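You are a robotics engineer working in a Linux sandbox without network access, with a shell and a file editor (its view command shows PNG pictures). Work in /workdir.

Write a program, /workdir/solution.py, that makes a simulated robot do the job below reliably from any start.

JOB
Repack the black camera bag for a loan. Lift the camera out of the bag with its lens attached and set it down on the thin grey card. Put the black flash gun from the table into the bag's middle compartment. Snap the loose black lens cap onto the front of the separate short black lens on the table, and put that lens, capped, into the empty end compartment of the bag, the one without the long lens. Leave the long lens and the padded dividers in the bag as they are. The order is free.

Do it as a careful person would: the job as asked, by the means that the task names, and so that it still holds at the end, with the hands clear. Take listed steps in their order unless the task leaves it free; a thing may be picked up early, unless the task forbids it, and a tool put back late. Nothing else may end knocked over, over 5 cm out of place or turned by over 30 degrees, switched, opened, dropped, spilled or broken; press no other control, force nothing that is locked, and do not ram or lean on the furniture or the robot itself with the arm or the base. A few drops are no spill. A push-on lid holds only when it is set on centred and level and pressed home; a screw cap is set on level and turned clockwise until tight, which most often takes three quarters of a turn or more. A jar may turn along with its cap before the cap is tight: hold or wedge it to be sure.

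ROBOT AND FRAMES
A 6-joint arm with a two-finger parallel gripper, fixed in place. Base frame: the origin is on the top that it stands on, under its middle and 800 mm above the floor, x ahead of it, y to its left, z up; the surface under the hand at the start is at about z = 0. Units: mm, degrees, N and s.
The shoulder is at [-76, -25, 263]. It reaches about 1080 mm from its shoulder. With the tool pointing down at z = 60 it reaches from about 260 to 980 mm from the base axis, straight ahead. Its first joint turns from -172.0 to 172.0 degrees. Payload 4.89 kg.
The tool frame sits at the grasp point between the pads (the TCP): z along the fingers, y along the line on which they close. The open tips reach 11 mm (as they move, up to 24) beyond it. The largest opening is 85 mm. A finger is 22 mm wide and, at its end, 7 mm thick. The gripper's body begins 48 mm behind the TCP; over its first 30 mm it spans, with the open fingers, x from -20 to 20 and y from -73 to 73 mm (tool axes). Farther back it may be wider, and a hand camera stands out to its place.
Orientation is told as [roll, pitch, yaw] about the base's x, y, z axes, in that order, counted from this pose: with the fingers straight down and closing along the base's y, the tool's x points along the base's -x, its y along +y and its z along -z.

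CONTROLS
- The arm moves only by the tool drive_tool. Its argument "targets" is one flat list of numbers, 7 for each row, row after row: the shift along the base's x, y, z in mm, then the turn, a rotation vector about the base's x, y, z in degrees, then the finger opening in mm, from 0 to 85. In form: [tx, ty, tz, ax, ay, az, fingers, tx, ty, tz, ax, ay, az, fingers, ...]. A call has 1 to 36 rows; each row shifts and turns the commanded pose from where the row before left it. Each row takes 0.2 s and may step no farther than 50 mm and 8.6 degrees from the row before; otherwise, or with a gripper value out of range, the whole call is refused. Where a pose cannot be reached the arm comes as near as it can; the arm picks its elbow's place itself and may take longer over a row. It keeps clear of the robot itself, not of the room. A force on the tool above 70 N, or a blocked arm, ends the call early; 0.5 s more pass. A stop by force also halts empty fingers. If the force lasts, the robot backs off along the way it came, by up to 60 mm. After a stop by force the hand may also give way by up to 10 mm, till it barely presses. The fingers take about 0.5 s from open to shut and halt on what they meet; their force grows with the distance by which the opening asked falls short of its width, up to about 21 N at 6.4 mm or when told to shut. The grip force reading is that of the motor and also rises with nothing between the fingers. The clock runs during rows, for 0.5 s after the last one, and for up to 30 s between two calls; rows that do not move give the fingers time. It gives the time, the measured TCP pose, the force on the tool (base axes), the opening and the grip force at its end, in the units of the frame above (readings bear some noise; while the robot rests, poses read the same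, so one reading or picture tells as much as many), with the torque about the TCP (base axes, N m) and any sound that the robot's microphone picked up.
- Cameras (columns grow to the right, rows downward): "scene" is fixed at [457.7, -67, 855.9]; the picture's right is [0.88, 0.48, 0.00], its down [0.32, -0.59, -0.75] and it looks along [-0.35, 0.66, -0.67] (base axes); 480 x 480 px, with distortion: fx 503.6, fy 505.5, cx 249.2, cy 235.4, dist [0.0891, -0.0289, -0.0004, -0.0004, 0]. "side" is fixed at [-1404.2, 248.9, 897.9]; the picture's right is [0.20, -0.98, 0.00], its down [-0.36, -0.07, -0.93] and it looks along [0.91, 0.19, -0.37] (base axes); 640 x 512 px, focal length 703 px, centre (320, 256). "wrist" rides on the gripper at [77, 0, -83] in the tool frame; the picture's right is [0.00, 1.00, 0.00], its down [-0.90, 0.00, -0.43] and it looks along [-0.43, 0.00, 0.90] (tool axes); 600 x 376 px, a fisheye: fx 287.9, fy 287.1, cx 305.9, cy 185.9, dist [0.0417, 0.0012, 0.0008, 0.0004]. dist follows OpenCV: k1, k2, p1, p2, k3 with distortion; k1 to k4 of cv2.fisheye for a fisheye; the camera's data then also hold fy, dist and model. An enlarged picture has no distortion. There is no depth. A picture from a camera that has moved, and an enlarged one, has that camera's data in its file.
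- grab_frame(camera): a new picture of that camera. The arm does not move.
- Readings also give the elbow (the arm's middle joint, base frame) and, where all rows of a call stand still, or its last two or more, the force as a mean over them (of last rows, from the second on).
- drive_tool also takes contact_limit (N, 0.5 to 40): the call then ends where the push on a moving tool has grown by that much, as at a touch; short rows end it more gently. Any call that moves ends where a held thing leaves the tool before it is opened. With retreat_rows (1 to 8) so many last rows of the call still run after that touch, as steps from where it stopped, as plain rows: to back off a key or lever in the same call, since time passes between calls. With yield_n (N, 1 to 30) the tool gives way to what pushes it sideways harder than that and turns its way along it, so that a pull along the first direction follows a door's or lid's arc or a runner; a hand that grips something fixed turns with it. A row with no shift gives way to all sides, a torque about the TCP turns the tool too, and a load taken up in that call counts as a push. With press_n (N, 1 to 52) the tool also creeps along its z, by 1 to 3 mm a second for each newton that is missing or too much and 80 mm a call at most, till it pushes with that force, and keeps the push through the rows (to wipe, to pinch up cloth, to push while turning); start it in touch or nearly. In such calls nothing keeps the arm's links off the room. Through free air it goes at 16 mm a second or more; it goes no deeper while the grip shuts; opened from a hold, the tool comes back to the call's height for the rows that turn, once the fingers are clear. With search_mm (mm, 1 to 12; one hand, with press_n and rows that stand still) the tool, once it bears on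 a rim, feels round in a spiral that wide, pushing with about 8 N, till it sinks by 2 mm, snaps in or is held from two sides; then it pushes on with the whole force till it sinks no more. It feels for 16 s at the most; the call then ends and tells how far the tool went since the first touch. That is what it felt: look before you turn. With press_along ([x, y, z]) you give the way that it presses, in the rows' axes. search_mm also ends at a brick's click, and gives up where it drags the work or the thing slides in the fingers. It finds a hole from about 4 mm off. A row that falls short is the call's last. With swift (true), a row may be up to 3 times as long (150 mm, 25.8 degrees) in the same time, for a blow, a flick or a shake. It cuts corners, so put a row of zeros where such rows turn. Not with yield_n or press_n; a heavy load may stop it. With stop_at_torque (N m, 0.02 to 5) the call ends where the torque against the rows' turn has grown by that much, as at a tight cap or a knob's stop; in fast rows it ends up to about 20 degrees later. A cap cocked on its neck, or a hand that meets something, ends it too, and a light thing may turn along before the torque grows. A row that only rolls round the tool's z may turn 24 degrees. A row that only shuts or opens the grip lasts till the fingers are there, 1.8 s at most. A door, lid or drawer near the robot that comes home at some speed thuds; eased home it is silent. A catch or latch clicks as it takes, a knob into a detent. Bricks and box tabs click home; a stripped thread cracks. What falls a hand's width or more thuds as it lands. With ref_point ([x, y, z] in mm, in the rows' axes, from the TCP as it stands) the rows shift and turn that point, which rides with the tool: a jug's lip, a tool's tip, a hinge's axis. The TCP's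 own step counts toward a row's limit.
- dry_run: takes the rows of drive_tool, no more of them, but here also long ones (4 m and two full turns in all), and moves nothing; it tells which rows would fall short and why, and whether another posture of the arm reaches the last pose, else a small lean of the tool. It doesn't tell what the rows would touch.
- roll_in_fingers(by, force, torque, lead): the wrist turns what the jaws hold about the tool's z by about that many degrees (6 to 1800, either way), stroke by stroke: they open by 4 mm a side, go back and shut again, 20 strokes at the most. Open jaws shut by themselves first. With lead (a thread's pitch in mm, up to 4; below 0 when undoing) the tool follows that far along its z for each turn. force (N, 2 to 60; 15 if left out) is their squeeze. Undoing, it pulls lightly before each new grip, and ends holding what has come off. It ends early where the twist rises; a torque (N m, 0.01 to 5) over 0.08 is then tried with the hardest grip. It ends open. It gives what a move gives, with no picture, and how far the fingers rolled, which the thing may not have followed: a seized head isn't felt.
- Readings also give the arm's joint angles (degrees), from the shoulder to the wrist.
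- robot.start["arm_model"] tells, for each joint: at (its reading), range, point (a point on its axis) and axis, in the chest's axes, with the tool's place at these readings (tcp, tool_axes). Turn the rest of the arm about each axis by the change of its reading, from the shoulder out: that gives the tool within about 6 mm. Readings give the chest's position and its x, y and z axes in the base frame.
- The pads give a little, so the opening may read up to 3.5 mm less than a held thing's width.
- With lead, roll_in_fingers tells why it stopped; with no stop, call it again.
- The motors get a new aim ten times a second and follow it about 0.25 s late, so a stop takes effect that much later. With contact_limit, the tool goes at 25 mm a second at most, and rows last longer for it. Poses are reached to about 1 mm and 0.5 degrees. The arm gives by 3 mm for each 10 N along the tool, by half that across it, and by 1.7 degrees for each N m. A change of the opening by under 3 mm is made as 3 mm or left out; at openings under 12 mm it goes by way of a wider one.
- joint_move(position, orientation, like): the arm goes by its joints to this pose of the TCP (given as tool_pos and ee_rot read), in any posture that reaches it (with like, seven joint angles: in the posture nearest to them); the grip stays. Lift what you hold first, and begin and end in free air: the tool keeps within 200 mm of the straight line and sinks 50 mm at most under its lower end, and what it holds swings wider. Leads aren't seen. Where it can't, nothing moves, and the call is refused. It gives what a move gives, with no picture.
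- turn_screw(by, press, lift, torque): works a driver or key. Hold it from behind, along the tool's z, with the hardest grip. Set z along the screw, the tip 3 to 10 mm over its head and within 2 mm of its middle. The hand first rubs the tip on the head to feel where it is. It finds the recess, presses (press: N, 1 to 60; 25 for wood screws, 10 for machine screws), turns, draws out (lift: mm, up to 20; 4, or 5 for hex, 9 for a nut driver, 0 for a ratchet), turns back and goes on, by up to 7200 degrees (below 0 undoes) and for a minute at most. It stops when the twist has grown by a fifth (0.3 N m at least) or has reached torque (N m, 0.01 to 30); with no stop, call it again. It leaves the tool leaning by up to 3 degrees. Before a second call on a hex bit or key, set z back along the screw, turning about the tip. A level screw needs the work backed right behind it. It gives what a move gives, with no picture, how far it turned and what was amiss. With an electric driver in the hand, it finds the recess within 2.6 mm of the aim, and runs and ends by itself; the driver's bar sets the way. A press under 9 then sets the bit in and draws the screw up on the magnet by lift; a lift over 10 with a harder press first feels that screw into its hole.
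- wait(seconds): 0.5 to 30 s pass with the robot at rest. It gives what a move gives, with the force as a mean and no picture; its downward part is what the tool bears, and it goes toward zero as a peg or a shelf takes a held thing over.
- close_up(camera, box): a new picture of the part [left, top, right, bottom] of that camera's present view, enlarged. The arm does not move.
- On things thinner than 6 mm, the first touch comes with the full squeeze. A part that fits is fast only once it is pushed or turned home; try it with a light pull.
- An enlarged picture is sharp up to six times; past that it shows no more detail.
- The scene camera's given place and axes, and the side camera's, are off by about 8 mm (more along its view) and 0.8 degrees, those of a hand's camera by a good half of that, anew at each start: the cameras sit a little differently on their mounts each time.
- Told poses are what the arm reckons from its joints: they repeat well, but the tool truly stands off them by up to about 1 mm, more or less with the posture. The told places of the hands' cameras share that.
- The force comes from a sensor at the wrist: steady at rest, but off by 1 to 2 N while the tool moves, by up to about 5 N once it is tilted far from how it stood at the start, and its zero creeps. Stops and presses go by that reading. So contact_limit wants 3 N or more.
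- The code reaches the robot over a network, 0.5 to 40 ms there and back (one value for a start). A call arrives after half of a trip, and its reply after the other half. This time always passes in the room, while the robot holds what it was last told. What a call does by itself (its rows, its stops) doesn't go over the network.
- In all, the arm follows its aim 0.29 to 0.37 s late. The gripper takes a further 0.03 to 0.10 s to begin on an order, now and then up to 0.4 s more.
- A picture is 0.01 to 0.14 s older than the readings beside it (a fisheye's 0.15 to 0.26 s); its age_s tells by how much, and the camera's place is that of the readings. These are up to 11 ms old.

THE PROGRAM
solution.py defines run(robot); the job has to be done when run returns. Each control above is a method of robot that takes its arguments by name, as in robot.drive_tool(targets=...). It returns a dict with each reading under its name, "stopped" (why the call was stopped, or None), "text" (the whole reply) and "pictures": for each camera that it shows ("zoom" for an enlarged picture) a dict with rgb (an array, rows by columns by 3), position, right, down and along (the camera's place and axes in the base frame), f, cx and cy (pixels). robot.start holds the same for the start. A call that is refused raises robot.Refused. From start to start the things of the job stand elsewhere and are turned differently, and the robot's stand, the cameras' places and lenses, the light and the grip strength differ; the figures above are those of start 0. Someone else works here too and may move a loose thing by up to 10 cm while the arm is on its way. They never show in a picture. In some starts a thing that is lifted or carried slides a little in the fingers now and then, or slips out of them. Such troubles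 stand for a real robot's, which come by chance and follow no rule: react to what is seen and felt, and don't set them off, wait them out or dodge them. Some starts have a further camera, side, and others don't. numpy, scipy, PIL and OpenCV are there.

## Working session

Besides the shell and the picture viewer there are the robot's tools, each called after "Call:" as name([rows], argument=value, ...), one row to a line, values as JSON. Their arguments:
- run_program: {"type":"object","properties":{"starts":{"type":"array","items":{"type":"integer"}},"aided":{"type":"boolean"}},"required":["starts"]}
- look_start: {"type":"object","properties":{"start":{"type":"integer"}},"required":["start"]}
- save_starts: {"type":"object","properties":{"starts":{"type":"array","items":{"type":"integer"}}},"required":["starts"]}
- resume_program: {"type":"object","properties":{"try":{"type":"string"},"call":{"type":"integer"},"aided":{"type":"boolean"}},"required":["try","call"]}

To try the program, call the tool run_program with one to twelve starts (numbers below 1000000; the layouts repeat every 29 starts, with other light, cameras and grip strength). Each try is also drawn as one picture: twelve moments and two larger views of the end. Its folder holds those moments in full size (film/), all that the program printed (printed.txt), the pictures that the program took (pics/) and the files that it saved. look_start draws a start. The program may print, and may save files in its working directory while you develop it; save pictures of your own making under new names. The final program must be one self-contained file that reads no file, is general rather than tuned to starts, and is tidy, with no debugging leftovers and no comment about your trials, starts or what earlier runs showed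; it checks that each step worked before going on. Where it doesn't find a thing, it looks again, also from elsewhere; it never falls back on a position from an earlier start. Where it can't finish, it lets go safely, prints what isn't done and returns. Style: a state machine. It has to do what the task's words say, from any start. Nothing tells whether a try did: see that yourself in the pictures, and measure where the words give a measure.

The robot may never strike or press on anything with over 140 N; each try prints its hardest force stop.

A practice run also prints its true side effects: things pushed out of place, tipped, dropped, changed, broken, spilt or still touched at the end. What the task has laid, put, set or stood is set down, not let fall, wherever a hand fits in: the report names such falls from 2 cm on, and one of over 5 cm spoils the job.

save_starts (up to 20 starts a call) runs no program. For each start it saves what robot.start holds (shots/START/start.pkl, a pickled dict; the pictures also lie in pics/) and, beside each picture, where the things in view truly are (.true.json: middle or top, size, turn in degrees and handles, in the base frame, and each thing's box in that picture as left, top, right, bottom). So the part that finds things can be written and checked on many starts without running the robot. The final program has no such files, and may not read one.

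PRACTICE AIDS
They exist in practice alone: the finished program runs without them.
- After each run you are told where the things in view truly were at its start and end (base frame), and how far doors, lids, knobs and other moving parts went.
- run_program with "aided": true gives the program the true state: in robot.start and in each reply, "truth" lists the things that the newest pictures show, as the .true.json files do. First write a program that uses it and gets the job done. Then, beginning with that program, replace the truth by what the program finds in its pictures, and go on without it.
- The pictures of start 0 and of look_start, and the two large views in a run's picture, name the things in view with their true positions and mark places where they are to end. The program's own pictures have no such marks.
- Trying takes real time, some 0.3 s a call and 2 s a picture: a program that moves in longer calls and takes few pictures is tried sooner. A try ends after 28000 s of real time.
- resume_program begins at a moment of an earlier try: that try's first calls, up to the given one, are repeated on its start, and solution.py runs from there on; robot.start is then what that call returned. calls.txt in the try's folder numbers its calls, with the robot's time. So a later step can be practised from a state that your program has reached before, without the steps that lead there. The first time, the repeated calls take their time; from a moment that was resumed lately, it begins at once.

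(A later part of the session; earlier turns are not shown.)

```bash
cd /workdir && sed -n 1,420p dev/main.py
```

```text
"""Repack a camera bag: cap onto the short lens, camera onto the grey card, lens and flash gun into the bag.

Everything is found with the wrist camera, by fitting the things' outlines against the white table and a
plan of the bag to its inside. The camera's mounting error is solved for from those same sightings.

A pose of the hand is [x, y, z, yaw, lean]; a positive lean tips the fingers toward the wrist camera's side.
A place of a thing is [x, y, z, yaw]. Units are mm, degrees and N.
"""
import math
from collections import namedtuple
from dataclasses import dataclass, replace
from enum import Enum, auto
from functools import cached_property

import cv2
import numpy as np
from scipy import ndimage
from scipy.optimize import minimize
from scipy.spatial import ConvexHull
from scipy.spatial.transform import Rotation


class Setback(Exception):
    """A step didn't work out."""


# ---------------------------------------------------------------- geometry

def spin(angle):
    c, s = math.cos(math.radians(angle)), math.sin(math.radians(angle))
    return np.array([[c, -s, 0.0], [s, c, 0.0], [0.0, 0.0, 1.0]])


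def placed(points, place):
    """Points of a thing's own frame in the base frame."""
    return np.asarray(points, float) @ spin(place[3]).T + place[:3]


def placed_pose(pose, place):
    return np.array([*placed(pose[:3], place), pose[3] + place[3], pose[4]])


def nearest_turn(angle, reference):
    return reference + (angle - reference + 180) % 360 - 180


def apart(a, b):
    return math.hypot(a[0] - b[0], a[1] - b[1])


def over(place, z):
    return np.array([place[0], place[1], z], float)


def block(xs, ys, zs, bevel=0.0):
    corners = np.array([(x, y, z) for x in xs for y in ys for z in zs], float)
    inward = np.sign(corners.mean(0) - corners) * bevel
    return np.vstack([corners + inward * (1 - axis) for axis in np.eye(3)])


def drum(radius, bottom, top):
    angles = np.linspace(0, 2 * math.pi, 48, endpoint=False)
    return np.array([(radius * math.cos(a), radius * math.sin(a), z) for a in angles for z in (bottom, top)])


def level_grid(xs, ys, z):
    return np.stack(np.broadcast_arrays(xs[:, None], ys[None, :], z), -1)


def arch(heights):
    """The heights of a string drawn taut over these."""
    index = np.arange(len(heights))
    return np.max([np.interp(index, (i, j), heights[[i, j]], 0, 0) for i in index for j in index[i:]], axis=0)


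# ---------------------------------------------------------------- the things

DARK, GREY = (0.0, 0.33), (0.3, 0.75)
SHADE = 0.5  # the share of its tone that a thing keeps in a shadow
ALL_ROUND = range(0, 360, 30)


@dataclass(frozen=True, eq=False)
class Shape:
    """A thing as it rests on the table."""
    name: str
    parts: list  # convex pieces
    girth: tuple = ()  # range of the largest circle inside its silhouette
    middle: float = 0  # height of its axis or centre
    yaws: range = range(1)  # headings from which a fit is started
    tones: tuple = DARK  # brightness relative to the table
    slack: float = 0.8  # how true the pieces are
    pitch: float = 0  # how far it has tipped toward its y
    roll: float = 0  # and, before that, toward its x

    @cached_property
    def top(self):
        return np.vstack(self.parts)[:, 2].max()

    @cached_property
    def faces(self):
        return ConvexHull(np.vstack(self.parts)).equations

    def turned(self, points):
        """Points, counted from its middle as it stood, as they are once it has tipped."""
        return Rotation.from_euler('yx', [self.roll, -self.pitch], degrees=True).apply(points) + (0, 0, self.middle)

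    def tipped(self, pitch, roll=0):
        shape = replace(self, pitch=pitch, roll=roll, yaws=ALL_ROUND)
        parts = [shape.turned(part - (0, 0, self.middle)) for part in self.parts]
        lowest = np.vstack(parts)[:, 2].min()
        return replace(shape, parts=[part - (0, 0, lowest) for part in parts], middle=self.middle - lowest)

    def distances(self, place, points):
        """How far points are from its hull at least; negative within it."""
        return np.max((points - place[:3]) @ spin(place[3]) @ self.faces[:, :3].T + self.faces[:, 3], axis=-1)


LENS_HEIGHT, CAP_HEIGHT, CAP_WIDTH = 84, 5, 60
CAP = Shape('lens cap', [drum(30.1, 0, 4)], (20, 42))
CAP_LABEL = ((-14, 14), (-14, 14), 4)  # a level patch: x, y, height
LENS = Shape('short lens', [drum(30.8, 8, 40), drum(33.2, 31, 64), drum(30.2, 60, LENS_HEIGHT)], (22, 55), 46)
CAPPED_LENS = replace(LENS, parts=[*LENS.parts[:-1], drum(30.2, 60, LENS_HEIGHT + 4)])
LYING_LENS = replace(CAPPED_LENS, slack=1.5).tipped(90)
FLASH = Shape('flash gun', [block((-40, 20), (-19, 19), (0, 60), 3.5), block((27, 75), (-15, 15), (4, 56), 3.5),
                            block((15, 46), (-11, 11), (1, 59), 1), block((-44, -35), (-13, 13), (17, 43), 1)],
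              (14, 55), 30, ALL_ROUND)
CARD = Shape('grey card', [block((-90, 90), (-65, 65), (0, 2))], (40, 80), 1, ALL_ROUND[:6], GREY)
# The camera stands on its side as it does in the bag, with its grip up and its lens along y.
CAMERA_BODY = [block((-28, 33), (-50, -1), (0, 107), 4), block((-28, 35), (-49, 17), (89, 123), 7),
               block((-39, -23), (-52, 0), (30, 71), 1), block((-47, -30), (-45, -25), (44, 56))]
CAMERA_BARREL = [drum(*size)[:, [0, 2, 1]] + (0, 0, 50) for size in ((33, -5, 25), (35, 25, 70), (29, 70, 82))]
CAMERA = Shape('camera', CAMERA_BODY + CAMERA_BARREL, (26, 75), 50, ALL_ROUND, slack=3)
CAMERA_MIDDLE = (0, 0, 11)  # counted from the lens mount
# The ways in which a thing can come to rest once it has been lifted.
RESTING = {CAP.name: [CAP],
           LENS.name: [CAPPED_LENS, CAPPED_LENS.tipped(35), LYING_LENS],
           FLASH.name: [FLASH, FLASH.tipped(90)],
           CAMERA.name: [CAMERA.tipped(*turn) for turn in ((0, 0), (14, 0), (0, 90), (-90, 0), (10, -106), (11, -51),
                                                           (31, 180), (0, 180))]}

# The bag's frame: origin under the middle compartment, x toward the back wall, y toward the long lens.
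# BAG_PLAN is its inside as seen from BAG_VIEWPOINT, dark to light, drawn at the height of the dividers'
# tops; rows run along x and columns along y.
BAG_PLAN = np.array([[' .:+#'.index(mark) for mark in row] for row in (
    '....:+::.     :++:...............:##: .:###',
    '....::..    .:+:. ............... .##...+##',
    '+::.....    ::...::::+++++++:::... :#+...##',
    '#:..... .   ...:+++#########++:.    :#: ..#',
    ':....      .:++++:::::::::::...      +#....',
    '....  .  .:++::............: .       .++...',
    '..   .  .:::....   ..     .+:.        .#: .',
    '.. .   .::...::      ...  :#+.         :+..',
    '      ..... .##   ......  +##.        ..:: ',
    '            .##. ......  .:##.  ....  ...:.',
    '            .##:  .      .:##.        ..:.:',
    '            .##:  ...   ..:##.        ..:..',
    '             ##:    . ....:##:       ...:. ',
    '             ##+         .:##+       ..::. ',
    '.            ###.        .:##+       ..:+: ',
    '.            +##.        .:###      ...:+. ',
    '.            :##:        .:###       ..:+. ',
    '.            .##:        .:###.      .::+. ',
    '.            .##+  ..    .:+##.     ..::+. ',
    '.             ##+ ..:.   .:+##.     ..:::. ',
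    '.             +##  ..     :+##.     ...::. ',
    '.             :#:         .:#+       ..::. ',
    '.              :           .:.       ...:. ',
    ':.     ....:...........::. .:.:::.......:. ',
    ':::...::::::::..::.... .::...:::::::::.... ',
    '.::+:++++++++:::::.     .:+::::++++++++::. ',
    ' ..:++++++++++++++:      :+++++########+:. ',
    '. ..:++++++++++++++      :###########+::.  ',
    '..  .::+:+++++++#++.     .##########++:.   ',
)], np.float32)
PLAN_CELL, DIVIDER_TOP = 8, 142
BAG_VIEWPOINT = (10, -25, 470)
BAG_CORNERS = [(-150, 20, 192), (-148, 60, 195), (-125, 110, 200), (-92, 168, 140), (35, 215, 245), (120, 215, 130),
               (171, 99, 275), (171, -11, 280), (100, -110, 270), (105, -251, 150), (45, -262, 245), (-70, -245, 90),
               (-115, -180, 40), (-132, -90, 150)]
BAG = Shape('bag', [np.array([(x, y, z) for x, y, top in BAG_CORNERS for z in (0, top)])])
OVER_BAG = 340
END_COMPARTMENT = ((-15, 45), (-145, -90), 100)  # the patches that the lens and the flash gun cover
MIDDLE_COMPARTMENT = ((-45, 55), (-25, 25), 70)
CAMERA_DOT = np.array([-13, 13.5, 133])  # the orange dot on the camera's grip, as it is packed

# Poses of the hand, counted from that dot. The grip ends above the keys on the camera's back.
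CAMERA_GRIP = (-25.5, -13.5, -0.5, -90, 0)
CAMERA_RAISED = (-25.5, -13.5, 55, -87, 0)  # turned so that the zoom ring stays off the divider
CAMERA_PUSH = [(23, -13.5, 2, 0, -8), (-18, -13.5, 2, 0, -8)]
# Poses of the hand in the bag's frame.
CAMERA_WAY_OUT = [(-55, -25, 350, -90, 3), (-75, -45, 368, -90, 3)]
LENS_WAY_IN = [(18, -92, 345, -66, -3), (20, -88, 300, -66, -12), (26, -90, 205, -72, -21),
               (28, -94, 160, -77, -22), (19, -107, 122, -71, -16), (14, -111, 104, -72, -14)]
FLASH_WAY_IN = [(0, -22, 335, 4, 0), (4, -8, 260, 4, -8), (8, -2.5, 160, 4, -10)]

# A load in the hand: the range of its width, the push that sets it down, and the room it takes in the tool frame.
Load = namedtuple('Load', 'name widths push points')
CAP_HANG = 20
HELD_CAP = Load(CAP.name, (57, 63), 4, block((-22, 0, 22), (-22, 0, 22), (15, CAP_HANG)))
HELD_LENS = Load(LENS.name, (58, 70), 5, block((-33, 0, 33), (-25, 0, 25), (-25, 62)))
HELD_FLASH = Load(FLASH.name, (34, 42), 4, block((-60, 0, 60), (-19, 19), (0, 45, 100)))
HELD_FLAT_FLASH = HELD_FLASH._replace(widths=(55, 64))
HELD_CAMERA = Load(CAMERA.name, (59, 71), 6, block((-48, 0, 46), (-40, 30, 105), (-5, 122)))
HELD_FALLEN_CAMERA = Load(CAMERA.name, (58, 74), 10, block((-110, 0, 110), (-90, 0, 90), (0, 120)))


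# ---------------------------------------------------------------- the arm

FINGERS_DOWN = np.diag([-1.0, 1.0, -1.0])
BASE_AXIS, SHOULDER_HEIGHT = np.array([60.0, 0.0]), 263
WRIST_CAMERA = np.array([77.0, 0.0, -83.0])
OPEN, SHUT = 85.0, 0.0
# The hand, and the wrist camera's line of sight, as balls in the tool frame: x, y, z, radius.
HAND_BALLS = np.array([(0, 38, 5, 18), (0, -38, 5, 18), (0, 52, -45, 24), (0, -52, -45, 24), (50, 0, -50, 10),
                       (80, 0, -97, 22), (-40, 0, -100, 20), (0, 0, -150, 45), (0, 0, -242, 55)], float)


def hand_axes(yaw, lean):
    return Rotation.from_euler('ZY', [yaw, lean], degrees=True).as_matrix() @ FINGERS_DOWN


def hand_pose(point, yaw, lean, offset=(0, 0, 0)):
    """The pose that brings a point of the tool frame (offset) to a point of the base frame."""
    return np.array([*(np.asarray(point[:3], float) - hand_axes(yaw, lean) @ offset), yaw, lean])


def raised(pose, rise):
    return pose + np.array([0, 0, rise, 0, 0])


def backed_off(pose, distance):
    return hand_pose(pose, pose[3], pose[4], (0, 0, distance))


def along_fingers(grip, near):
    """Poses to look from, to look again from and to grip at, for a hand that comes in the way it leans."""
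    return raised(backed_off(grip, 110), 25), backed_off(grip, near), grip


def tip_length(opening):
    """How far the finger tips reach beyond the TCP."""
    return math.sqrt(57.5 ** 2 - (opening / 2 - 5.7) ** 2) - 33


def bearing(point):
    return math.degrees(math.atan2(point[1] - BASE_AXIS[1], point[0] - BASE_AXIS[0]))


def line(start, poses, pace):
    """Small steps from a pose through others."""
    steps = []
    for pose in poses:
        change = pose - start
        count = math.ceil(max(np.linalg.norm(change[:3]) / pace, math.hypot(*change[3:]) / min(7, pace / 2), 0.5))
        steps += [start + change * (i + 1) / count for i in range(count)]
        start = pose
    return steps


def round_base(start, goal):
    """Poses from one to another, on an arc round the robot's base where a straight line would cut it close."""
    count = 2 + int(abs(bearing(goal) - bearing(start)) / 50)
    way = np.linspace(start, goal, count)
    polar = np.linspace(*((bearing(pose), apart(pose, BASE_AXIS)) for pose in (start, goal)), count)
    way[:, :2] = [BASE_AXIS + radius * spin(angle)[:2, 0] for angle, radius in polar]
    return way


# amiss: too far (1), too near (-1) or in reach (0); roll: the last joint's angle; balls: the forearm's end.
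Posture = namedtuple('Posture', 'amiss roll balls')


def posture(pose):
    side, _, along = hand_axes(pose[3], pose[4]).T
    wrist = pose[:3] - 242 * along - (*BASE_AXIS, SHOULDER_HEIGHT)
    swing = math.atan2(wrist[1], wrist[0]) - math.asin(134 / max(math.hypot(*wrist[:2]), 134))
    outward, across = spin(math.degrees(swing)).T[:2]
    link = np.cross(across, along)
    link /= np.linalg.norm(link)
    out, up = (wrist + 100 * link) @ outward, wrist[2] + 100 * link[2]
    span = math.hypot(out, up)
    roll = math.degrees(math.atan2(np.cross(link, side) @ along, side @ link))
    upper_arm = math.atan2(up, out) + math.acos(min(1.0, (425 ** 2 + span ** 2 - 392 ** 2) / (850 * span)))
    amiss = 1 if span > 810 else -1 if out < 160 or math.degrees(upper_arm) > 103 else 0
    balls = [(*(pose[:3] - 242 * along + 100 * link - aside * across), 45) for aside in (0, 50, 100, 145)]
    return Posture(amiss, nearest_turn(roll, math.degrees(swing) - pose[3]), np.array(balls))


def reachable(pose):
    amiss, roll, balls = posture(pose)
    return not amiss and abs(roll) < 171 and balls[:, 2].min() > 130


def into_reach(pose):
    """The pose, shifted toward or away from the base until the arm reaches it."""
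    pose = np.array(pose, float)
    outward = spin(bearing(pose))[:2, 0]
    for _ in range(150):
        amiss = posture(pose).amiss
        if not amiss:
            break
        pose[:2] -= 2 * amiss * outward
    return pose


def unwound(pose):
    """The same pose with the yaw that keeps the last joint in its range."""
    pose = np.array(pose, float)
    for _ in range(2):
        roll = posture(pose).roll
        pose[3] += roll - np.clip(nearest_turn(roll, 0), -170, 170)
    return pose


class Arm:
    """Moves the hand along straight lines and watches what it holds."""

    def __init__(self, robot):
        self.robot = robot
        self.reply = robot.start
        self.opening = OPEN
        self.load = None
        self.lost = None
        self.heard = ''
        self.resync()

    @property
    def tcp(self):
        return np.array(self.reply['tool_pos'], float)

    @property
    def tool(self):
        return Rotation.from_euler('xyz', self.reply['ee_rot'], degrees=True).as_matrix() @ FINGERS_DOWN

    @property
    def gap(self):
        return float(np.clip(self.reply['opening'], SHUT, OPEN))

    def resync(self):
        """Take the measured pose as the commanded one."""
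        self.axes = self.tool
        yaw, lean, _ = Rotation.from_matrix(self.axes @ FINGERS_DOWN).as_euler('ZYX', degrees=True)
        joints = self.reply['joint angles']
        self.pose = np.array([*self.tcp, nearest_turn(yaw, joints[0] - joints[-1]), lean])

    def drive(self, poses, **options):
        """One row for each pose. False if a touch or a force ended the move."""
        rows = []
        for pose in poses:
            axes = hand_axes(pose[3], pose[4])
            turn = Rotation.from_matrix(axes @ self.axes.T).as_rotvec(degrees=True)
            rows.append([*(pose[:3] - self.pose[:3]), *turn, self.opening])
            self.pose, self.axes = np.array(pose, float), axes
        for first in range(0, len(rows), 36):
            self.reply = self.robot.drive_tool(targets=np.ravel(rows[first:first + 36]).tolist(), **options)
            lines = self.reply['text'].split('\n')
            self.heard += ' '.join(line for line in lines if line.startswith('heard'))
            short = 'out of reach' in self.reply['text']
            if self.reply['stopped'] or short:
                self.resync()
            if self.load and not self.load.widths[0] < self.gap < self.load.widths[1]:
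                self.lost, self.load = (self.load.name, self.tcp), None
                raise Setback(f'the {self.lost[0]} slipped out of the fingers')
            if short:
                raise Setback('a pose was out of reach')
            if self.reply['stopped']:
                return False
        return True

    def move(self, *poses, pace=40):
        """Through free air, bending the way where it would leave the arm's reach."""
        steps = [into_reach(step) for step in line(self.pose, poses, pace)]
        if not self.drive(line(self.pose, steps, 45) + steps[-1:] * 2):
            raise Setback(f"a move was cut short: {self.reply['stopped']}")
        self.resync()

    def feel(self, *poses, force, pace=5):
        """Slowly, as far as the first touch. True if there was one."""
        return not self.drive(line(self.pose, poses, pace), contact_limit=force)

    def rest(self):
        self.drive([self.pose] * 2)

    def fingers(self, opening):
        self.opening, self.load = opening, None
        self.rest()

    def grip(self, load):
        self.fingers(SHUT)
        if not load.widths[0] < self.gap < load.widths[1]:
            raise Setback(f'the fingers missed the {load.name}')
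        self.load = load

    def press(self, force, shift=(0, 0, 0)):
        """Press straight down, and go on pressing through a shift."""
        way = [self.pose] * 4 + line(self.pose, [self.pose + np.r_[shift, 0, 0]], 3)
        self.drive(way, press_n=force, press_along=[0, 0, -1])
        self.resync()


# ---------------------------------------------------------------- seeing

class View:
    """A picture of the wrist camera. mount is that camera's error: a shift and a turn in its own axes."""

    def __init__(self, picture, mount, arm):
        self.picture, self.mount = picture, mount
        self.origin = np.array(picture['position'], float)
        self.axes = np.column_stack([picture[key] for key in ('right', 'down', 'along')])
        light = np.asarray(picture['rgb'], np.float32).mean(2) ** 2
        grey = np.sqrt(cv2.GaussianBlur(light, (0, 0), 0.6))
        self.tone = grey / np.percentile(grey, 90)
        self.free = np.zeros(grey.shape, np.uint8)
        self.free[3:-3, 3:-3] = 1
        half, tip = arm.gap / 2, tip_length(arm.gap)
        profile = ((half - 4, tip + 4), (half + 16, tip + 4), (half + 38, tip - 50), (76, -70), (10, -66),
                   (half - 4, tip - 45))
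        screens = [np.array([(x, side * y, z) for x in (-17, 17) for y, z in profile]) for side in (-1, 1)]
        if arm.load is HELD_CAMERA:
```

```bash
cd /workdir && sed -n 420,860p dev/main.py
```

```text
        if arm.load is HELD_CAMERA:
            screens.append(arm.load.points)
        for points in screens:
            pixels = self.project(points @ arm.tool.T + arm.tcp)
            cv2.fillConvexPoly(self.free, cv2.convexHull(pixels.astype(np.int32)), 0)

    def camera(self, mount=None):
        mount = self.mount if mount is None else mount
        turn = Rotation.from_rotvec(mount[3:], degrees=True).as_matrix()
        return self.origin + self.axes @ mount[:3], self.axes @ turn

    def local(self, points):
        origin, axes = self.camera()
        return (np.asarray(points, float) - origin) @ axes

    def at_height(self, ray, z, mount=None):
        """Where a ray, given in the camera's axes, comes to a height."""
        origin, axes = self.camera(mount)
        ray = axes @ ray
        return origin + ray * (z - origin[2]) / ray[2]

    def flat(self, points):
        """Points as a camera without distortion would show them."""
        q = self.local(points)
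        return (300 * q[:, :2] / np.maximum(q[:, 2:], 1)).astype(np.float32)

    def project(self, points):
        picture, q = self.picture, self.local(points)
        if picture.get('model') == 'fisheye':
            radius = np.hypot(q[..., 0], q[..., 1]) + 1e-9
            angle = np.arctan2(radius, q[..., 2])
            scale = angle * np.polyval([*picture['dist'][3::-1], 1], angle ** 2) / radius
        else:
            scale = 1 / np.maximum(q[..., 2], 1)
        focal = picture['f'], picture.get('fy', picture['f'])
        return q[..., :2] * scale[..., None] * focal + (picture['cx'], picture['cy'])

    def sample(self, pixels):
        """The brightness at these pixels, and whether the hand leaves them free."""
        maps = pixels[..., 0].astype(np.float32), pixels[..., 1].astype(np.float32)
        return cv2.remap(self.tone, *maps, cv2.INTER_LINEAR), cv2.remap(self.free, *maps, cv2.INTER_NEAREST) > 0

    def plan(self, z, half, cell, yaw=0):
        """The picture laid onto a level grid under the camera."""
        steps = np.arange(-half, half + cell / 2, cell)
        grid = placed(level_grid(steps, steps, z), np.array([*self.origin[:2], 0, yaw]))
        return (grid, *self.sample(self.project(grid)))


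def outline(view, shape, place):
    """Points of the shape that lie on its silhouette, with their pixels and outward normals."""
    hulls = []
    for part in shape.parts:
        flat = view.flat(placed(part, place))
        order = cv2.convexHull(flat, returnPoints=False)[:, 0]
        hulls.append((part[order], flat[order]))
    points, ahead = [], []
    for corners, hull in hulls:
        ring = np.vstack([corners, corners[:1]])
        run = np.r_[0, np.cumsum(np.linalg.norm(np.diff(ring, axis=0), axis=1))]
        at = np.arange(1.0, run[-1] - 1, 3.0)
        here, there = (np.column_stack([np.interp(s, run, axis) for axis in ring.T]) for s in (at, at + 0.3))
        bare = [all(other is hull or cv2.pointPolygonTest(other, spot, False) < 0 for _, other in hulls)
                for spot in view.flat(placed(here, place)).tolist()]
        points.append(here[bare])
        ahead.append(there[bare])
    points = np.vstack(points)
    pixels = view.project(placed(points, place))
    along = view.project(placed(np.vstack(ahead), place)) - pixels
    return points, pixels, along[:, ::-1] * (1, -1) / (np.linalg.norm(along, axis=1, keepdims=True) + 1e-9)


def find_edges(view, shape, place, span):
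    """Steps from the thing's tone to a lighter one, within span pixels of its expected silhouette.

    Returns the shape's points that have one, the steps' pixels and normals, the share of the silhouette
    that is in view, and the share of that which lies right on a step. Where the thing borders on
    something dark, its silhouette counts as hidden.
    """
    points, pixels, normals = outline(view, shape, place)
    steps = np.arange(-span - 3, span + 3.25, 0.5)
    tone, free = view.sample(pixels[:, None] + steps[:, None] * normals[:, None])
    inner, outer = np.minimum(tone[:, :-12], tone[:, 2:-10]), np.minimum(tone[:, 10:-2], tone[:, 12:])
    likely = (inner > SHADE * shape.tones[0]) & (inner < shape.tones[1] + 0.1) & (outer > np.maximum(0.3, 1.2 * inner))
    rise = (tone[:, 8:-4] - tone[:, 4:-8]) * (likely & free[:, :-12] & free[:, 12:])
    best = np.argmax(rise * (1 - 0.3 * np.abs(steps[6:-6]) / span), axis=1)
    rows, near = np.arange(len(points))[:, None], best[:, None] + np.arange(2, 11)
    slope = np.maximum(tone[rows, near + 1] ** 2 - tone[rows, near - 1] ** 2, 0) ** 2
    offset = (slope * steps[near]).sum(1) / (slope.sum(1) + 1e-9)
    found = rise.max(1) > 0.06
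    visible = free[:, span * 2:-span * 2].all(1) & (found | (tone[:, -1] > max(0.3, 1.5 * shape.tones[0])))
    slack = max(1.3, shape.slack * view.picture['f'] / np.linalg.norm(view.local(place[:3])))
    support = np.sum(found & visible & (np.abs(offset) < slack)) / max(visible.sum(), 1)
    return points[found], (pixels + offset[:, None] * normals)[found], normals[found], visible.mean(), support


def is_chrome_first(view, place):
    """Whether a lying lens is seen from the side and has its lighter end, the mount, toward the y of a place."""
    sight = (over(place, 45) - view.origin) @ spin(place[3])
    ends = placed([[(x, side * y, 45) for x in (-15, 0, 15) for y in range(16, 38)] for side in (1, -1)], place)
    ahead, behind = view.sample(view.project(ends))[0].mean(1)
    return ahead > behind and abs(sight[1]) < 0.6 * np.linalg.norm(sight)


Fit = namedtuple('Fit', 'shape place visible support')


def fit(view, shape, place):
    """Slide, raise and turn the shape until its silhouette lies on the picture's edges."""
    place = np.array(place, float)
    level, leeway = place[2], 12 + 0.02 * np.linalg.norm(view.local(place[:3]))
    nudges = np.eye(4 if len(shape.yaws) > 1 else 3, 4)
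    for span, stiffness in ((10, 100), (10, 100), (6, 0.02), (4, 0.02), (3, 0.02), (3, 0.02)):
        points, pixels, normals, visible, _ = find_edges(view, shape, place, span)
        if len(points) < 10 or abs(place[2] - level) > leeway:
            return Fit(shape, place, visible, 0.0)
        error, *nudged = (((view.project(placed(points, place + nudge)) - pixels) * normals).sum(1)
                          for nudge in (0, *nudges))
        slopes = (np.array(nudged) - error).T
        spring = stiffness * nudges[:, 2]
        change = np.zeros(len(nudges))
        for _ in range(4):
            weighted = slopes.T / (1 + ((error + slopes @ change) / (0.3 * span)) ** 2)
            change = -np.linalg.solve(weighted @ slopes + np.diag(spring + 0.02),
                                      weighted @ error + spring * (place[2] - level))
        place += change @ nudges
    if shape is LYING_LENS and is_chrome_first(view, place):
        return Fit(shape, place, visible, 0.0)
    return Fit(shape, place, *find_edges(view, shape, place, 3)[3:])


def fit_capped_lens(view, place):
    """The best fit of the lens with the cap lying on it, and how far the cap juts out along the fit's yaw."""
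    fits = [(fit(view, CAPPED_LENS, place), 0)]
    for overhang in (3, 6, 9, 12, 15, 18, 22) if fits[0][0].support < 0.8 else ():
        shape = replace(LENS, parts=[*LENS.parts, CAP.parts[0] + (overhang, 0, LENS_HEIGHT)], yaws=range(0, 360, 45))
        fits += [(fit(view, shape, (*place[:3], yaw)), overhang) for yaw in shape.yaws]
    return max(fits, key=lambda pair: pair[0].support)


def blobs(view, shape):
    """Middles of the patches on the white table that have about the shape's tone and size."""
    cell = 4
    grid, tone, free = view.plan(shape.top / 2, 800, cell)
    labels, count = ndimage.label(ndimage.binary_opening(free & (tone > 0.7), iterations=2))
    if not count:
        return []
    sizes = np.bincount(labels.ravel())[1:]
    white = np.isin(labels, 1 + np.flatnonzero(sizes > 0.15 * sizes.max())).astype(np.uint8)
    table = cv2.fillConvexPoly(np.zeros_like(white), cv2.convexHull(cv2.findNonZero(white)), 1) > 0
    patches = table & free & (tone > shape.tones[0]) & (tone < shape.tones[1])
    depth = cell * ndimage.distance_transform_edt(ndimage.binary_closing(patches, iterations=2))
    smooth = ndimage.gaussian_filter(depth, 1.5)
    peaks = (smooth == ndimage.maximum_filter(smooth, 9)) & (depth > shape.girth[0]) & (depth < shape.girth[1])
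    return [point for point in grid[peaks] if 250 < apart(point, BASE_AXIS) < 1120]


def has_tone(view, shape, place):
    """Whether the inside of the silhouette is mostly no lighter than the thing."""
    _, pixels, _ = outline(view, shape, place)
    middle = pixels.mean(0)
    tone, free = view.sample(middle + (pixels - middle) * np.array([0.3, 0.55, 0.8])[:, None, None])
    return free.any() and np.mean(tone[free] < shape.tones[1] + 0.07) > 0.65


def likeness(found):
    """A shape that fits only when sunk or lifted is less likely to be the right one."""
    return found.visible * found.support - abs(found.place[2]) / 100


def detect(view, shapes, spots):
    """The best fit of one of a thing's shapes at one of these spots, or None."""
    fits = [fit(view, shape, (x, y, 0, yaw)) for x, y, _ in spots for shape in shapes for yaw in shape.yaws]
    good = [f for f in fits if f.visible * f.support > 0.66 and has_tone(view, f.shape, f.place)]
    return max(good, key=likeness, default=None)


def match_bag(view):
    """The bag's place at which its plan is most like the picture, and a score for that (up to 1)."""
    best = -1.0, None
    for yaw in range(0, 360, 6):
        grid, tone, free = view.plan(DIVIDER_TOP, 520, PLAN_CELL, yaw)
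        tone = np.where(free, np.minimum(tone, 1), 0.3).astype(np.float32)
        scores = cv2.matchTemplate(tone, BAG_PLAN, cv2.TM_CCOEFF_NORMED)
        i, j = np.unravel_index(np.argmax(scores), scores.shape)
        if scores[i, j] > best[0]:
            best = scores[i, j], np.r_[grid[i + BAG_PLAN.shape[0] // 2, j + BAG_PLAN.shape[1] // 2, :2], yaw]
    xs, ys = ((np.arange(3 * n) - (3 * n - 1) / 2) * PLAN_CELL / 3 for n in BAG_PLAN.shape)
    cells = level_grid(xs, ys, DIVIDER_TOP)

    def unlikeness(guess):
        tone, free = (cv2.resize(layer.astype(np.float32), BAG_PLAN.shape[::-1], interpolation=cv2.INTER_AREA)
                      for layer in view.sample(view.project(placed(cells, np.insert(guess, 2, 0)))))
        seen = free > 0.99
        return -np.corrcoef(tone[seen], BAG_PLAN[seen])[0, 1] if seen.mean() > 0.4 else 0.0

    simplex = best[1] + np.vstack([np.zeros(3), 3 * np.eye(3)])
    result = minimize(unlikeness, best[1], method='Nelder-Mead',
                      options={'initial_simplex': simplex, 'xatol': 0.1, 'fatol': 1e-3})
    return np.insert(result.x, 2, 0), -result.fun


def camera_in_bag(view, bag):
    """The place of the camera's orange dot in the bag's frame, with the yaw of the seams beside it, or None."""
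    grid = level_grid(np.arange(-75, 50, 0.4), np.arange(-50, 42, 0.4), CAMERA_DOT[2])
    pixels = view.project(placed(grid, bag)).astype(np.float32)
    rgb = cv2.GaussianBlur(cv2.remap(np.float32(view.picture['rgb']), pixels, None, cv2.INTER_LINEAR), (0, 0), 1)
    warmth = (rgb[..., 0] - rgb[..., 2]) / (rgb.sum(2) + 60)
    warmth -= np.median(warmth)
    if warmth.max() < 0.15:
        return None
    labels, _ = ndimage.label(warmth > max(0.12, 0.6 * warmth.max()))
    dot = grid[labels == labels.flat[np.argmax(warmth)]].mean(0)
    along_x, along_y = np.gradient(rgb.mean(2))
    slopes = (along_x + 1j * along_y)[np.linalg.norm(grid - dot - CAMERA_GRIP[:3], axis=2) < 22]
    return np.r_[dot, np.angle(np.sum(slopes ** 4 / (np.abs(slopes) ** 2 + 1e-6)), deg=True) / 4]


def shows_detail(view, place, patch):
    """Whether a level patch in a thing's frame shows edges or lettering rather than a plain surface."""
    xs, ys, z = patch
    tone, _ = view.sample(view.project(placed(level_grid(np.arange(*xs, 0.5), np.arange(*ys, 0.5), z), place)))
    detail = cv2.GaussianBlur(tone, (0, 0), 1.5) - cv2.GaussianBlur(tone, (0, 0), 5)
    return np.percentile(np.abs(detail), 97) > 0.14 * np.median(tone)


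class Eyes:
    """Keeps track of the things on the table and of the wrist camera's mounting error."""

    def __init__(self, robot, arm):
        self.robot, self.arm = robot, arm
        self.mount = np.zeros(6)
        self.sought = {shape.name: [shape] for shape in (LENS, CAP, CARD, FLASH)}
        self.bag = None
        self.shapes = {}
        self.places = {}
        self.last_known = {}
        self.first_seen = {}
        self.sightings = {}
        self.pairs = []
        self.last = None

    def enlarge(self, view, point, half):
        height, width = view.tone.shape
        u, v = np.clip(view.project(point), half, (width - half, height - half)).astype(int).tolist()
        reply = self.robot.close_up(camera='wrist', box=[u - half, v - half, u + half, v + half])
        return View(reply['pictures']['zoom'], self.mount, self.arm)

    def shoot(self):
        self.last = View(self.robot.grab_frame(camera='wrist')['pictures']['wrist'], self.mount, self.arm)
        return self.last

    def look(self, *wanted):
        """Take a picture and note the things in it. A wanted one is forgotten if it isn't seen."""
        view = self.shoot()
        for name, shapes in self.sought.items():
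            if self.arm.load and self.arm.load.name == name:
                continue
            found = self.follow(view, name, name in wanted)
            if not found or (len(shapes) > 1 and name in wanted and found.support < 0.85):
                spots = blobs(view, shapes[0])
                if name in self.last_known and name not in self.places:
                    spots.append(over(self.last_known[name], 1))
                anew = detect(view, shapes, [spot for spot in spots if self.is_vacant(spot, name)])
                found = max(filter(None, (found, anew)), key=likeness, default=None)
            if found:
                self.note(view, found)
            elif name in wanted:
                self.places.pop(name, None)
        return view

    def look_again(self, name):
        """The place of a thing in a new picture, or None if it is no longer about where it was."""
        found = self.follow(self.shoot(), name, True)
        del self.places[name]
        if found:
            self.note(self.last, found)
        return self.places.get(name)

    def follow(self, view, name, wanted):
        """The fit of a thing at its known place if that is good enough, else None. Less will do if it is wanted."""
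        if name not in self.places:
            return None
        visible, support = (0.15, 0.6 if len(self.sought[name]) == 1 else 0.45) if wanted else (0.8, 0.75)
        found = fit(view, self.shapes[name], self.places[name])
        good = found.visible > visible and found.support > support and has_tone(view, found.shape, found.place)
        return found if good else None

    def is_vacant(self, spot, name):
        """Whether neither the bag nor a thing other than the named one stands at a spot."""
        return (self.bag is None or BAG.distances(self.bag, spot) > -10) and all(
            apart(spot, place) > 35 for other, place in self.places.items() if other not in (name, CAP.name, CARD.name))

    def note(self, view, found):
        name, height = found.shape.name, 0.7 * found.shape.top
        ray = view.local(found.place[:3] + (0, 0, height))
        if found.support > 0.8 and found.visible > 0.3 and len(self.sought[name]) == 1:
            earlier = self.sightings.setdefault(name, [])
            self.pairs += [(other, (view, ray), height) for other in earlier[-4:]]
            earlier.append((view, ray))
            self.calibrate()
        self.expect(found.shape, np.array([*view.at_height(ray, height)[:2], 0, found.place[3]]))

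    def expect(self, shape, place):
        self.shapes[shape.name] = shape
        self.places[shape.name] = self.last_known[shape.name] = place
        self.first_seen.setdefault(shape.name, place)

    def forget(self, name):
        self.places.pop(name, None)
        self.sightings.pop(name, None)

    def calibrate(self):
        """Find the mounting error at which sightings of one thing agree; a thing that was moved is an outlier."""
        def gaps(mount):
            return np.array([(a.at_height(ray_a, z, mount) - b.at_height(ray_b, z, mount))[:2]
                             / (0.1 + 0.001 * (np.linalg.norm(ray_a) + np.linalg.norm(ray_b)))
                             for (a, ray_a), (b, ray_b), z in self.pairs]).reshape(-1, 2)

        start = gaps(np.zeros(6))
        slopes = np.stack([gaps(nudge) - start for nudge in np.eye(6)], -1)
        prior = np.diag(1 / np.array([5, 5, 6, 0.4, 0.4, 0.4]) ** 2)
        mount = np.zeros(6)
        for scale in (20, 10, 5, 3, 2, 2):
            weights = 1 / (1 + np.sum((start + slopes @ mount) ** 2, 1) / scale ** 2) ** 2
            weighted = slopes * weights[:, None, None]
            mount = -np.linalg.solve(np.einsum('nki,nkj->ij', weighted, slopes) + prior,
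                                     np.einsum('nki,nk->i', weighted, start))
        self.mount[:] = mount


# ---------------------------------------------------------------- the job

class State(Enum):
    NEXT_PART = auto()
    SURVEY = auto()
    FIND_CAP = auto()
    PICK_CAP = auto()
    FLIP_CAP = auto()
    SEAT_CAP = auto()
    CHECK_CAP = auto()
    CENTRE_CAP = auto()
    PRESS_CAP = auto()
    FIND_LENS = auto()
    STAND_LENS = auto()
    ROLL_LENS = auto()
    PICK_LENS = auto()
    STOW_LENS = auto()
    FIND_CAMERA = auto()
    RIGHT_CAMERA = auto()
    LIFT_CAMERA = auto()
    PICK_CAMERA = auto()
    SET_CAMERA = auto()
    CHECK_CAMERA = auto()
    FIND_FLASH = auto()
    TURN_FLASH = auto()
    PICK_FLASH = auto()
    STOW_FLASH = auto()
    FINISH = auto()


# A part of the job: its first state, and the parts that have to be done before it.
Part = namedtuple('Part', 'words first needs')
FINDING = Part('finding the bag', State.SURVEY, ())
CAPPING = Part('snapping the cap onto the short lens', State.FIND_CAP, (FINDING,))
UNPACKING = Part('setting the camera on the grey card', State.FIND_CAMERA, (FINDING,))
PARTS = [FINDING, CAPPING,
         Part('putting the capped lens into the end compartment', State.FIND_LENS, (CAPPING,)),
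         UNPACKING,
         Part('putting the flash gun into the middle compartment', State.FIND_FLASH, (UNPACKING,))]
TRIES = 20

# Options for working at a thing; the last entry of each is its own cost.
ANY_YAW = [(yaw, 0) for yaw in range(-330, 331, 15)]
EITHER_WAY = [(yaw, lean, abs(lean)) for yaw in (0, 180) for lean in (0, -20, 20, 40)]
FLASH_LEANS = [(33, 0), (28, 30), (23, 60)]
ROLLING_LEANS = [(0, 30, 0), (0, 45, 10), (0, 60, 25), (180, -30, 5)]


class Job:
    def __init__(self, robot):
        self.robot = robot
        self.arm = Arm(robot)
        self.eyes = Eyes(robot, self.arm)
        self.part = None
        self.done = set()
        self.setbacks = dict.fromkeys(PARTS, 0)
        self.way_up = []  # how the hand gets clear from where it is
        self.way_back = []  # how it takes its load back
        self.cap_top = None
        self.overhang = 0
        self.camera_dot = None
        self.camera_righted = False
        self.camera_hold = None  # the camera's shape, the hand's turn from it and lean, its foot in the tool frame

    @property
    def bag(self):
        return self.eyes.bag

    # -- getting about

    def in_bag(self, *poses):
        """Poses of the bag's frame in the base frame."""
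        return [unwound(placed_pose(pose, self.bag)) for pose in poses]

    def others(self, name):
        return [other for other in self.eyes.places if other not in (name, CARD.name)]

    def room(self, pose, names=()):
        """How far the hand and its load stay from the bag and from the named things at a pose."""
        balls = HAND_BALLS
        if self.arm.load:
            balls = np.vstack([balls, np.pad(self.arm.load.points, ((0, 0), (0, 1)))])
        balls = np.column_stack([balls[:, :3] @ hand_axes(pose[3], pose[4]).T + pose[:3], balls[:, 3]])
        balls = np.vstack([balls, posture(pose).balls])
        things = [(BAG, self.bag), *((self.eyes.shapes[name], self.eyes.places[name]) for name in names)]
        return min(np.min(shape.distances(place, balls[:, :3]) - balls[:, 3]) for shape, place in things)

    def rising(self):
        """What is left of the way up that the present step has laid out."""
        above = [pose for pose in self.way_up if pose[2] > self.arm.pose[2] + 3]
        self.way_up = []
        return above

    def withdraw(self):
        above = self.rising()
        if above:
            self.arm.move(*above, pace=20)

    def travel(self, goal):
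        """Up, across and down, no higher than the things on the way call for."""
        load = self.arm.load
        above = self.rising()
        start = above[-1] if above else self.arm.pose
        way = np.array([start, *line(start, round_base(start, goal)[1:], 24)])
        ceiling = max(OVER_BAG, start[2], goal[2])
        tallest = max([LENS_HEIGHT, *(self.eyes.shapes[name].top for name in self.eyes.places)])
        way[:, 2] = tallest + 35 + (load.points[:, 2].max() if load else 24)
        if self.bag is None:
            way[:, 2] = ceiling
        elif apart(start, goal) > 40 or abs(start[3] - goal[3]) > 10:
```

```bash
cd /workdir && sed -n 860,1200p dev/main.py
```

```text
        elif apart(start, goal) > 40 or abs(start[3] - goal[3]) > 10:
            margin = min([30, *(room - 3 for room in map(self.room, (start, goal)) if room > 12)])
            for pose in way:
                while pose[2] < ceiling and self.room(pose) < margin:
                    pose[2] = min(ceiling, pose[2] + 10)
        way[[0, -1], 2] = np.maximum(way[[0, -1], 2], (start[2], goal[2]))
        way[:, 2] = arch(way[:, 2])
        bends = np.abs(np.diff(way, 2, axis=0)).max(1) > 1e-6
        self.arm.move(*above, *way[np.r_[way[0, 2] > start[2], bends, way[-1, 2] > goal[2]]], goal)

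    def look_down(self, point, turn, lean=10):
        """Bring the wrist camera to a point, with the hand turned so far from the arm's heading."""
        self.travel(into_reach(hand_pose(point, bearing(point) + turn, lean, WRIST_CAMERA)))

    def look_over(self, place, *wanted):
        """A picture from well above a place, with the hand turned as it is."""
        self.travel(into_reach(unwound(hand_pose(over(place, 450), self.arm.pose[3], 15, WRIST_CAMERA))))
        self.eyes.look(*wanted)

    # -- finding things

    def sweep(self, heading):
        """Pictures from high over the table, first at this bearing and then farther and farther from it."""
        for offset, radius, turn in ((0, 660, -90), (-25, 660, -90), (25, 660, -90), (0, 520, 90), (-12, 800, -150),
                                     (-55, 640, -90), (55, 640, -90), (-90, 640, -90), (90, 640, -90)):
            angle = np.clip(heading + offset, -130, 130)
            self.look_down((*(BASE_AXIS + radius * spin(angle)[:2, 0]), 600), turn)
            yield self.eyes.look()

    def glance(self, name):
        """Look for a thing where it last was, unless its place is known. True if it is on the table."""
        if name not in self.eyes.places and name in self.eyes.last_known:
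            self.look_over(self.eyes.last_known[name])
        return name in self.eyes.places

    def search(self, name):
        """Look for a thing from high up and from several sides. True once it is seen."""
        if name in self.eyes.places or any(name in self.eyes.places for _ in self.sweep(bearing(self.bag) + 8)):
            return True
        self.setbacks[self.part] += TRIES // 2
        return False

    def locate(self, name):
        """The shape in which a thing rests on the table, and its place."""
        if name not in self.eyes.places and self.arm.load:
            raise Setback(f'the {name} has to be looked for with an empty hand')
        if not (self.glance(name) or self.search(name)):
            raise Setback(f'the {name} is nowhere to be seen')
        return self.eyes.shapes[name], self.eyes.places[name]

    def best(self, name, place, stations, options, least_room=-15):
        """Of the options for working at a thing, the one with the most room and the least turning, or None.

        stations(place, option) gives the poses to look from and to work at.
        """
        merits = {}
        for option in options:
            poses = stations(place, option)
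            if all(map(reachable, poses)):
                room = min(self.room(pose, self.others(name)) for pose in poses)
                if room > least_room:
                    merits[option] = min(room, 35) - 0.03 * abs(poses[0][3] - self.arm.pose[3]) - option[-1]
        return max(merits, key=merits.get, default=None)

    def choose(self, name, *terms, **demands):
        option = self.best(name, *terms, **demands)
        if option is None:
            raise Setback(f'the hand has no room to work at the {name}')
        return option

    def approach(self, name, stations, options, **demands):
        """Go to look at a thing from close by. Returns the option that was chosen."""
        pitch = self.locate(name)[0].pitch
        for _ in range(4):
            shape, guess = self.locate(name)
            if shape.pitch != pitch:
                break
            option = self.choose(name, guess, stations, options, **demands)
            self.travel(stations(guess, option)[0])
            self.eyes.look(name)
            place = self.eyes.places.get(name)
            if (place is not None and self.eyes.shapes[name] is shape and apart(place, guess) < 12
                    and abs(nearest_turn(place[3] - guess[3], 0)) < 10):
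                return option
        raise Setback(f'the {name} was not as it had been seen')

    def confirm(self, name):
        """A last look at a thing that the hand is about to touch."""
        before = self.eyes.places[name]
        place = self.eyes.look_again(name)
        if place is None or apart(place, before) > 5 + 1.5 * self.eyes.shapes[name].slack:
            raise Setback(f'the {name} is no longer under the hand')
        return place

    def measure_bag(self, lead):
        """Look into the bag from its viewpoint. Returns that view, or None if no bag is there."""
        for _ in range(4):
            point = placed(BAG_VIEWPOINT, lead)
            self.look_down(point, -145, 25)
            view = self.eyes.look()
            lead, score = match_bag(view)
            if score < 0.55:
                return None
            if apart(placed(BAG_VIEWPOINT, lead), point) < 8:
                self.eyes.bag = lead
                return view if score > 0.7 else None
        return None

    def find_bag(self, heading):
        view = None if self.bag is None else self.measure_bag(self.bag)
        if view is not None:
            return view
        for high in self.sweep(heading):
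            lead, score = match_bag(high)
            view = self.measure_bag(lead) if score > 0.52 else None
            if view is not None:
                return view
        raise Setback('the bag is nowhere to be seen')

    def look_into_bag(self):
        return self.find_bag(bearing(self.bag))

    def is_stowed(self, name, compartment):
        """True if a thing left the hand over the bag, isn't seen outside it, and its compartment is now filled."""
        view = self.look_into_bag()
        left = self.eyes.last_known.get(name)
        if name in self.eyes.places or left is None or BAG.distances(self.bag, over(left, 1)) > 30:
            return False
        middle = placed((*np.mean(compartment[:2], axis=1), compartment[2]), self.bag)
        return shows_detail(self.eyes.enlarge(view, middle, 100), self.bag, compartment)

    # -- handling things

    def take(self, load, grip, way_up):
        """Lower the open fingers round a thing, grip it and lift it a little."""
        self.way_up = way_up
        if self.arm.feel(grip, force=5) and self.arm.tcp[2] > grip[2] + 5:
            raise Setback(f'the fingers met something beside the {load.name}')
        self.arm.grip(load)
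        self.eyes.forget(load.name)
        self.eyes.sought[load.name] = RESTING[load.name]
        self.way_back = [*way_up[::-1], raised(grip, -10)]
        self.arm.move(raised(grip, 30), pace=10)

    def fetch(self, load, opening, stations, options, **demands):
        """Pick a thing up from the table. Returns the option that was chosen.

        The stations are the poses to look from, to look again from and to grip at.
        """
        option = self.approach(load.name, stations, options, **demands)
        look, near, _ = stations(self.eyes.places[load.name], option)
        self.arm.fingers(opening)
        self.way_up = [near, look]
        self.arm.move(near)
        grip = stations(self.confirm(load.name), option)[2]
        self.take(load, grip, [raised(grip, 70)])
        return option

    def lower(self, rest, opening, play=15):
        """Lower the load until it bears, within so much of the expected height, and let it go."""
        self.arm.move(raised(rest, play))
        if not self.arm.feel(raised(rest, -15), force=self.arm.load.push, pace=3):
            raise Setback(f'the {self.arm.load.name} did not meet the table')
        self.dev('down', self.arm.tcp - rest[:3])
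        self.eyes.last_known[self.arm.load.name] = over(rest, 0)
        self.arm.fingers(opening)
        self.withdraw()

    def set_aside(self, stations, opening):
        """Set the load down where it was or where a small thing once stood, whichever leaves the hand most room.

        The stations are a pose high over a place, one nearer to it, the one at rest and any that will be needed later.
        """
        name = self.arm.load.name
        here = self.eyes.last_known[name]
        spots = [here, *(spot for other, spot in self.eyes.first_seen.items() if other in (CAP.name, LENS.name, name))]
        options = [(*spot[:2], 0, yaw, apart(spot, here) / 30) for spot in spots for yaw, _ in ANY_YAW]
        option = self.choose(name, None, lambda _, place: stations(np.array(place[:4])), options, least_room=0)
        high, near, rest, *_ = stations(np.array(option[:4]))
        self.travel(high)
        self.way_up = [near, high]
        self.arm.move(near)
        self.lower(rest, opening)

    def feel_table(self, grip, opening):
        """Lower the open fingers to the table. Returns the grip at the height at which they clear it as they shut."""
        if not self.arm.feel(raised(grip, 2), raised(grip, -12), force=3, pace=2):
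            raise Setback('the fingers did not find the table')
        growth = (tip_length(opening) - tip_length(self.arm.gap)) * math.cos(math.radians(grip[4]))
        return raised(grip, self.arm.tcp[2] + growth + 1.2 - grip[2])

    def touch_cap(self):
        """Bring the shut fingers down on the cap where it lies on the lens."""
        self.way_up = [raised(self.cap_top, 38)]
        self.arm.fingers(SHUT)
        self.arm.move(raised(self.cap_top, 12))
        if not self.arm.feel(raised(self.cap_top, -4), force=3, pace=2):
            raise Setback('the lens cap is not on the lens')
        self.eyes.last_known[CAP.name] = self.cap_top

    def let_go(self):
        """Set a held thing down where it came from, and get the hand clear."""
        if self.arm.load:
            if apart(self.arm.pose, self.way_back[-1]) > 15:
                self.withdraw()
                self.travel(self.way_back[0])
            self.way_up = self.way_back[::-1]
            self.arm.feel(*(pose for pose in self.way_back if pose[2] < self.arm.pose[2]), force=self.arm.load.push)
        if self.arm.opening == SHUT and self.arm.gap > 5:
            self.arm.fingers(min(OPEN, self.arm.gap + 10))
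        self.withdraw()
        self.arm.fingers(OPEN)

    # -- the states

    def next_part(self):
        for part in PARTS:
            if part not in self.done and self.setbacks[part] < TRIES and self.done.issuperset(part.needs):
                self.part = part
                return part.first
        return State.FINISH

    def part_done(self, *names):
        """The named things needn't be looked for any more."""
        for name in names:
            del self.eyes.sought[name]
        self.done.add(self.part)
        return State.NEXT_PART

    def survey(self):
        scene = self.robot.start['pictures']['scene']
        origin, along = np.array(scene['position']), np.array(scene['along'])
        self.find_bag(bearing(origin - along * origin[2] / along[2]) - 15)
        small = [name for name in (CAP.name, LENS.name) if self.search(name)]
        if small:
            middle = np.mean([self.eyes.places[name] for name in small], axis=0)
            for turn in (-110, 70):
                self.look_down(over(middle, 440), turn)
                self.eyes.look()
        return self.part_done()

    def find_cap(self):
        """A cap that isn't on the table may lie on the lens."""
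        if self.glance(CAP.name):
            return State.PICK_CAP
        left = self.eyes.last_known.get(CAP.name)
        at_lens = left is not None and apart(left, self.locate(LENS.name)[1]) < 60
        return State.PICK_CAP if not at_lens and self.search(CAP.name) else State.CHECK_CAP

    def pick_cap(self):
        def stations(place, option):
            return (hand_pose(over(place, 205), option[0], 0, WRIST_CAMERA - (10, 0, 0)),
                    hand_pose(over(place, 1), option[0], 0, (0, 0, tip_length(CAP_WIDTH))))

        self.eyes.shapes[LENS.name] = LENS
        self.arm.fingers(72)
        option = self.approach(CAP.name, stations, ANY_YAW)
        if not shows_detail(self.eyes.last, self.eyes.places[CAP.name], CAP_LABEL):
            return State.FLIP_CAP
        grip = stations(self.eyes.places[CAP.name], option)[1]
        self.way_up = [raised(grip, 100)]
        self.arm.move(raised(grip, 100), raised(grip, 85))
        if self.arm.feel(raised(grip, 5), force=5):
            raise Setback('the fingers met something beside the lens cap')
        self.arm.rest()
        grip = stations(self.confirm(CAP.name), option)[1]
        self.take(HELD_CAP, self.feel_table(grip, CAP_WIDTH), self.way_up)
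        return State.SEAT_CAP

    def flip_cap(self):
        """Take the cap with the hand leaning far one way, and stand it on its rim leaning the other way."""
        def leaning(place, yaw, z, lean):
            pose = hand_pose(over(place, z), yaw, lean, (-10, 0, tip_length(CAP_WIDTH) - 1.5))
            return hand_pose(over(place, 160), yaw, 0), raised(pose, 90), pose

        def stations(place, option):
            return leaning(place, option[0], 2.5, 60)

        self.setbacks[self.part] += 1
        option = self.approach(CAP.name, stations, ANY_YAW, least_room=0)
        upright, above, grip = stations(self.eyes.places[CAP.name], option)
        self.way_up = [above, upright]
        self.arm.move(above)
        if self.arm.feel(raised(grip, 6), force=5):
            raise Setback('the fingers met something beside the lens cap')
        self.arm.rest()
        grip = stations(self.confirm(CAP.name), option)[2]
        self.take(HELD_CAP, self.feel_table(grip, CAP_WIDTH), self.way_up)
        self.set_aside(lambda place: leaning(place, place[3], 30, -47), 76)
        return State.NEXT_PART

    def seat_cap(self):
        def stations(place, option):
            return (hand_pose(over(place, LENS_HEIGHT + 150), option[0], 0, WRIST_CAMERA - (10, 0, 0)),
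                    hand_pose(over(place, LENS_HEIGHT + CAP_HANG), option[0], 0))

        option = self.approach(LENS.name, stations, ANY_YAW)
        tcp, tool = self.arm.tcp, self.arm.tool
        cap = fit(self.eyes.last, CAP, [*(tcp + tool @ (0, 0, CAP_HANG)), 0])
        offset = (cap.place[:3] - tcp) @ tool
        self.dev('in hand', offset, cap[3:])
        if cap.support < 0.5 or abs(offset[2] - CAP_HANG) > 5:
            raise Setback('the lens cap is askew in the fingers')
        seat = hand_pose(over(self.eyes.places[LENS.name], LENS_HEIGHT), option[0], 0, offset)
        self.way_up = [raised(seat, 45)]
        self.arm.move(raised(seat, 25), raised(seat, 7))
        if not self.arm.feel(raised(seat, -5), force=3, pace=1.5):
            raise Setback('the lens cap did not meet the lens')
        self.arm.fingers(76)
        self.withdraw()
        return State.CHECK_CAP

    def check_cap(self):
        """Look at the lens from close above: the cap may lie on it truly, jut out over it, or have fallen off."""
        def stations(place, option):
            top = hand_pose(over(place, LENS_HEIGHT + CAP_HEIGHT), option[0], 0, (0, 0, tip_length(SHUT)))
            return raised(top, 38), top

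        self.eyes.last_known.pop(CAP.name, None)
        guess = self.locate(LENS.name)[1]
        self.eyes.shapes[LENS.name] = CAPPED_LENS
        option = self.choose(LENS.name, guess, stations, ANY_YAW)
        self.travel(stations(guess, option)[0])
        view = self.eyes.look()
        lens, self.overhang = fit_capped_lens(view, guess)
        self.dev('overhang', self.overhang, (lens.support,))
        if CAP.name in self.eyes.places or lens.support < 0.6:
            raise Setback('the lens cap is not seen on the lens')
        self.eyes.note(view, lens._replace(shape=CAPPED_LENS))
        self.cap_top = stations(self.eyes.places[LENS.name], option)[1]
        self.touch_cap()
        return State.CENTRE_CAP if self.overhang > 3 else State.PRESS_CAP

    def centre_cap(self):
        """The cap is as wide as the barrel: closing the fingers on both, two ways, lines them up."""
        def stations(place, option):
            top = np.array([*self.cap_top[:3], option[0], 0])
            return raised(top, 38), raised(top, -22)

        self.withdraw()
        self.arm.fingers(OPEN)
```

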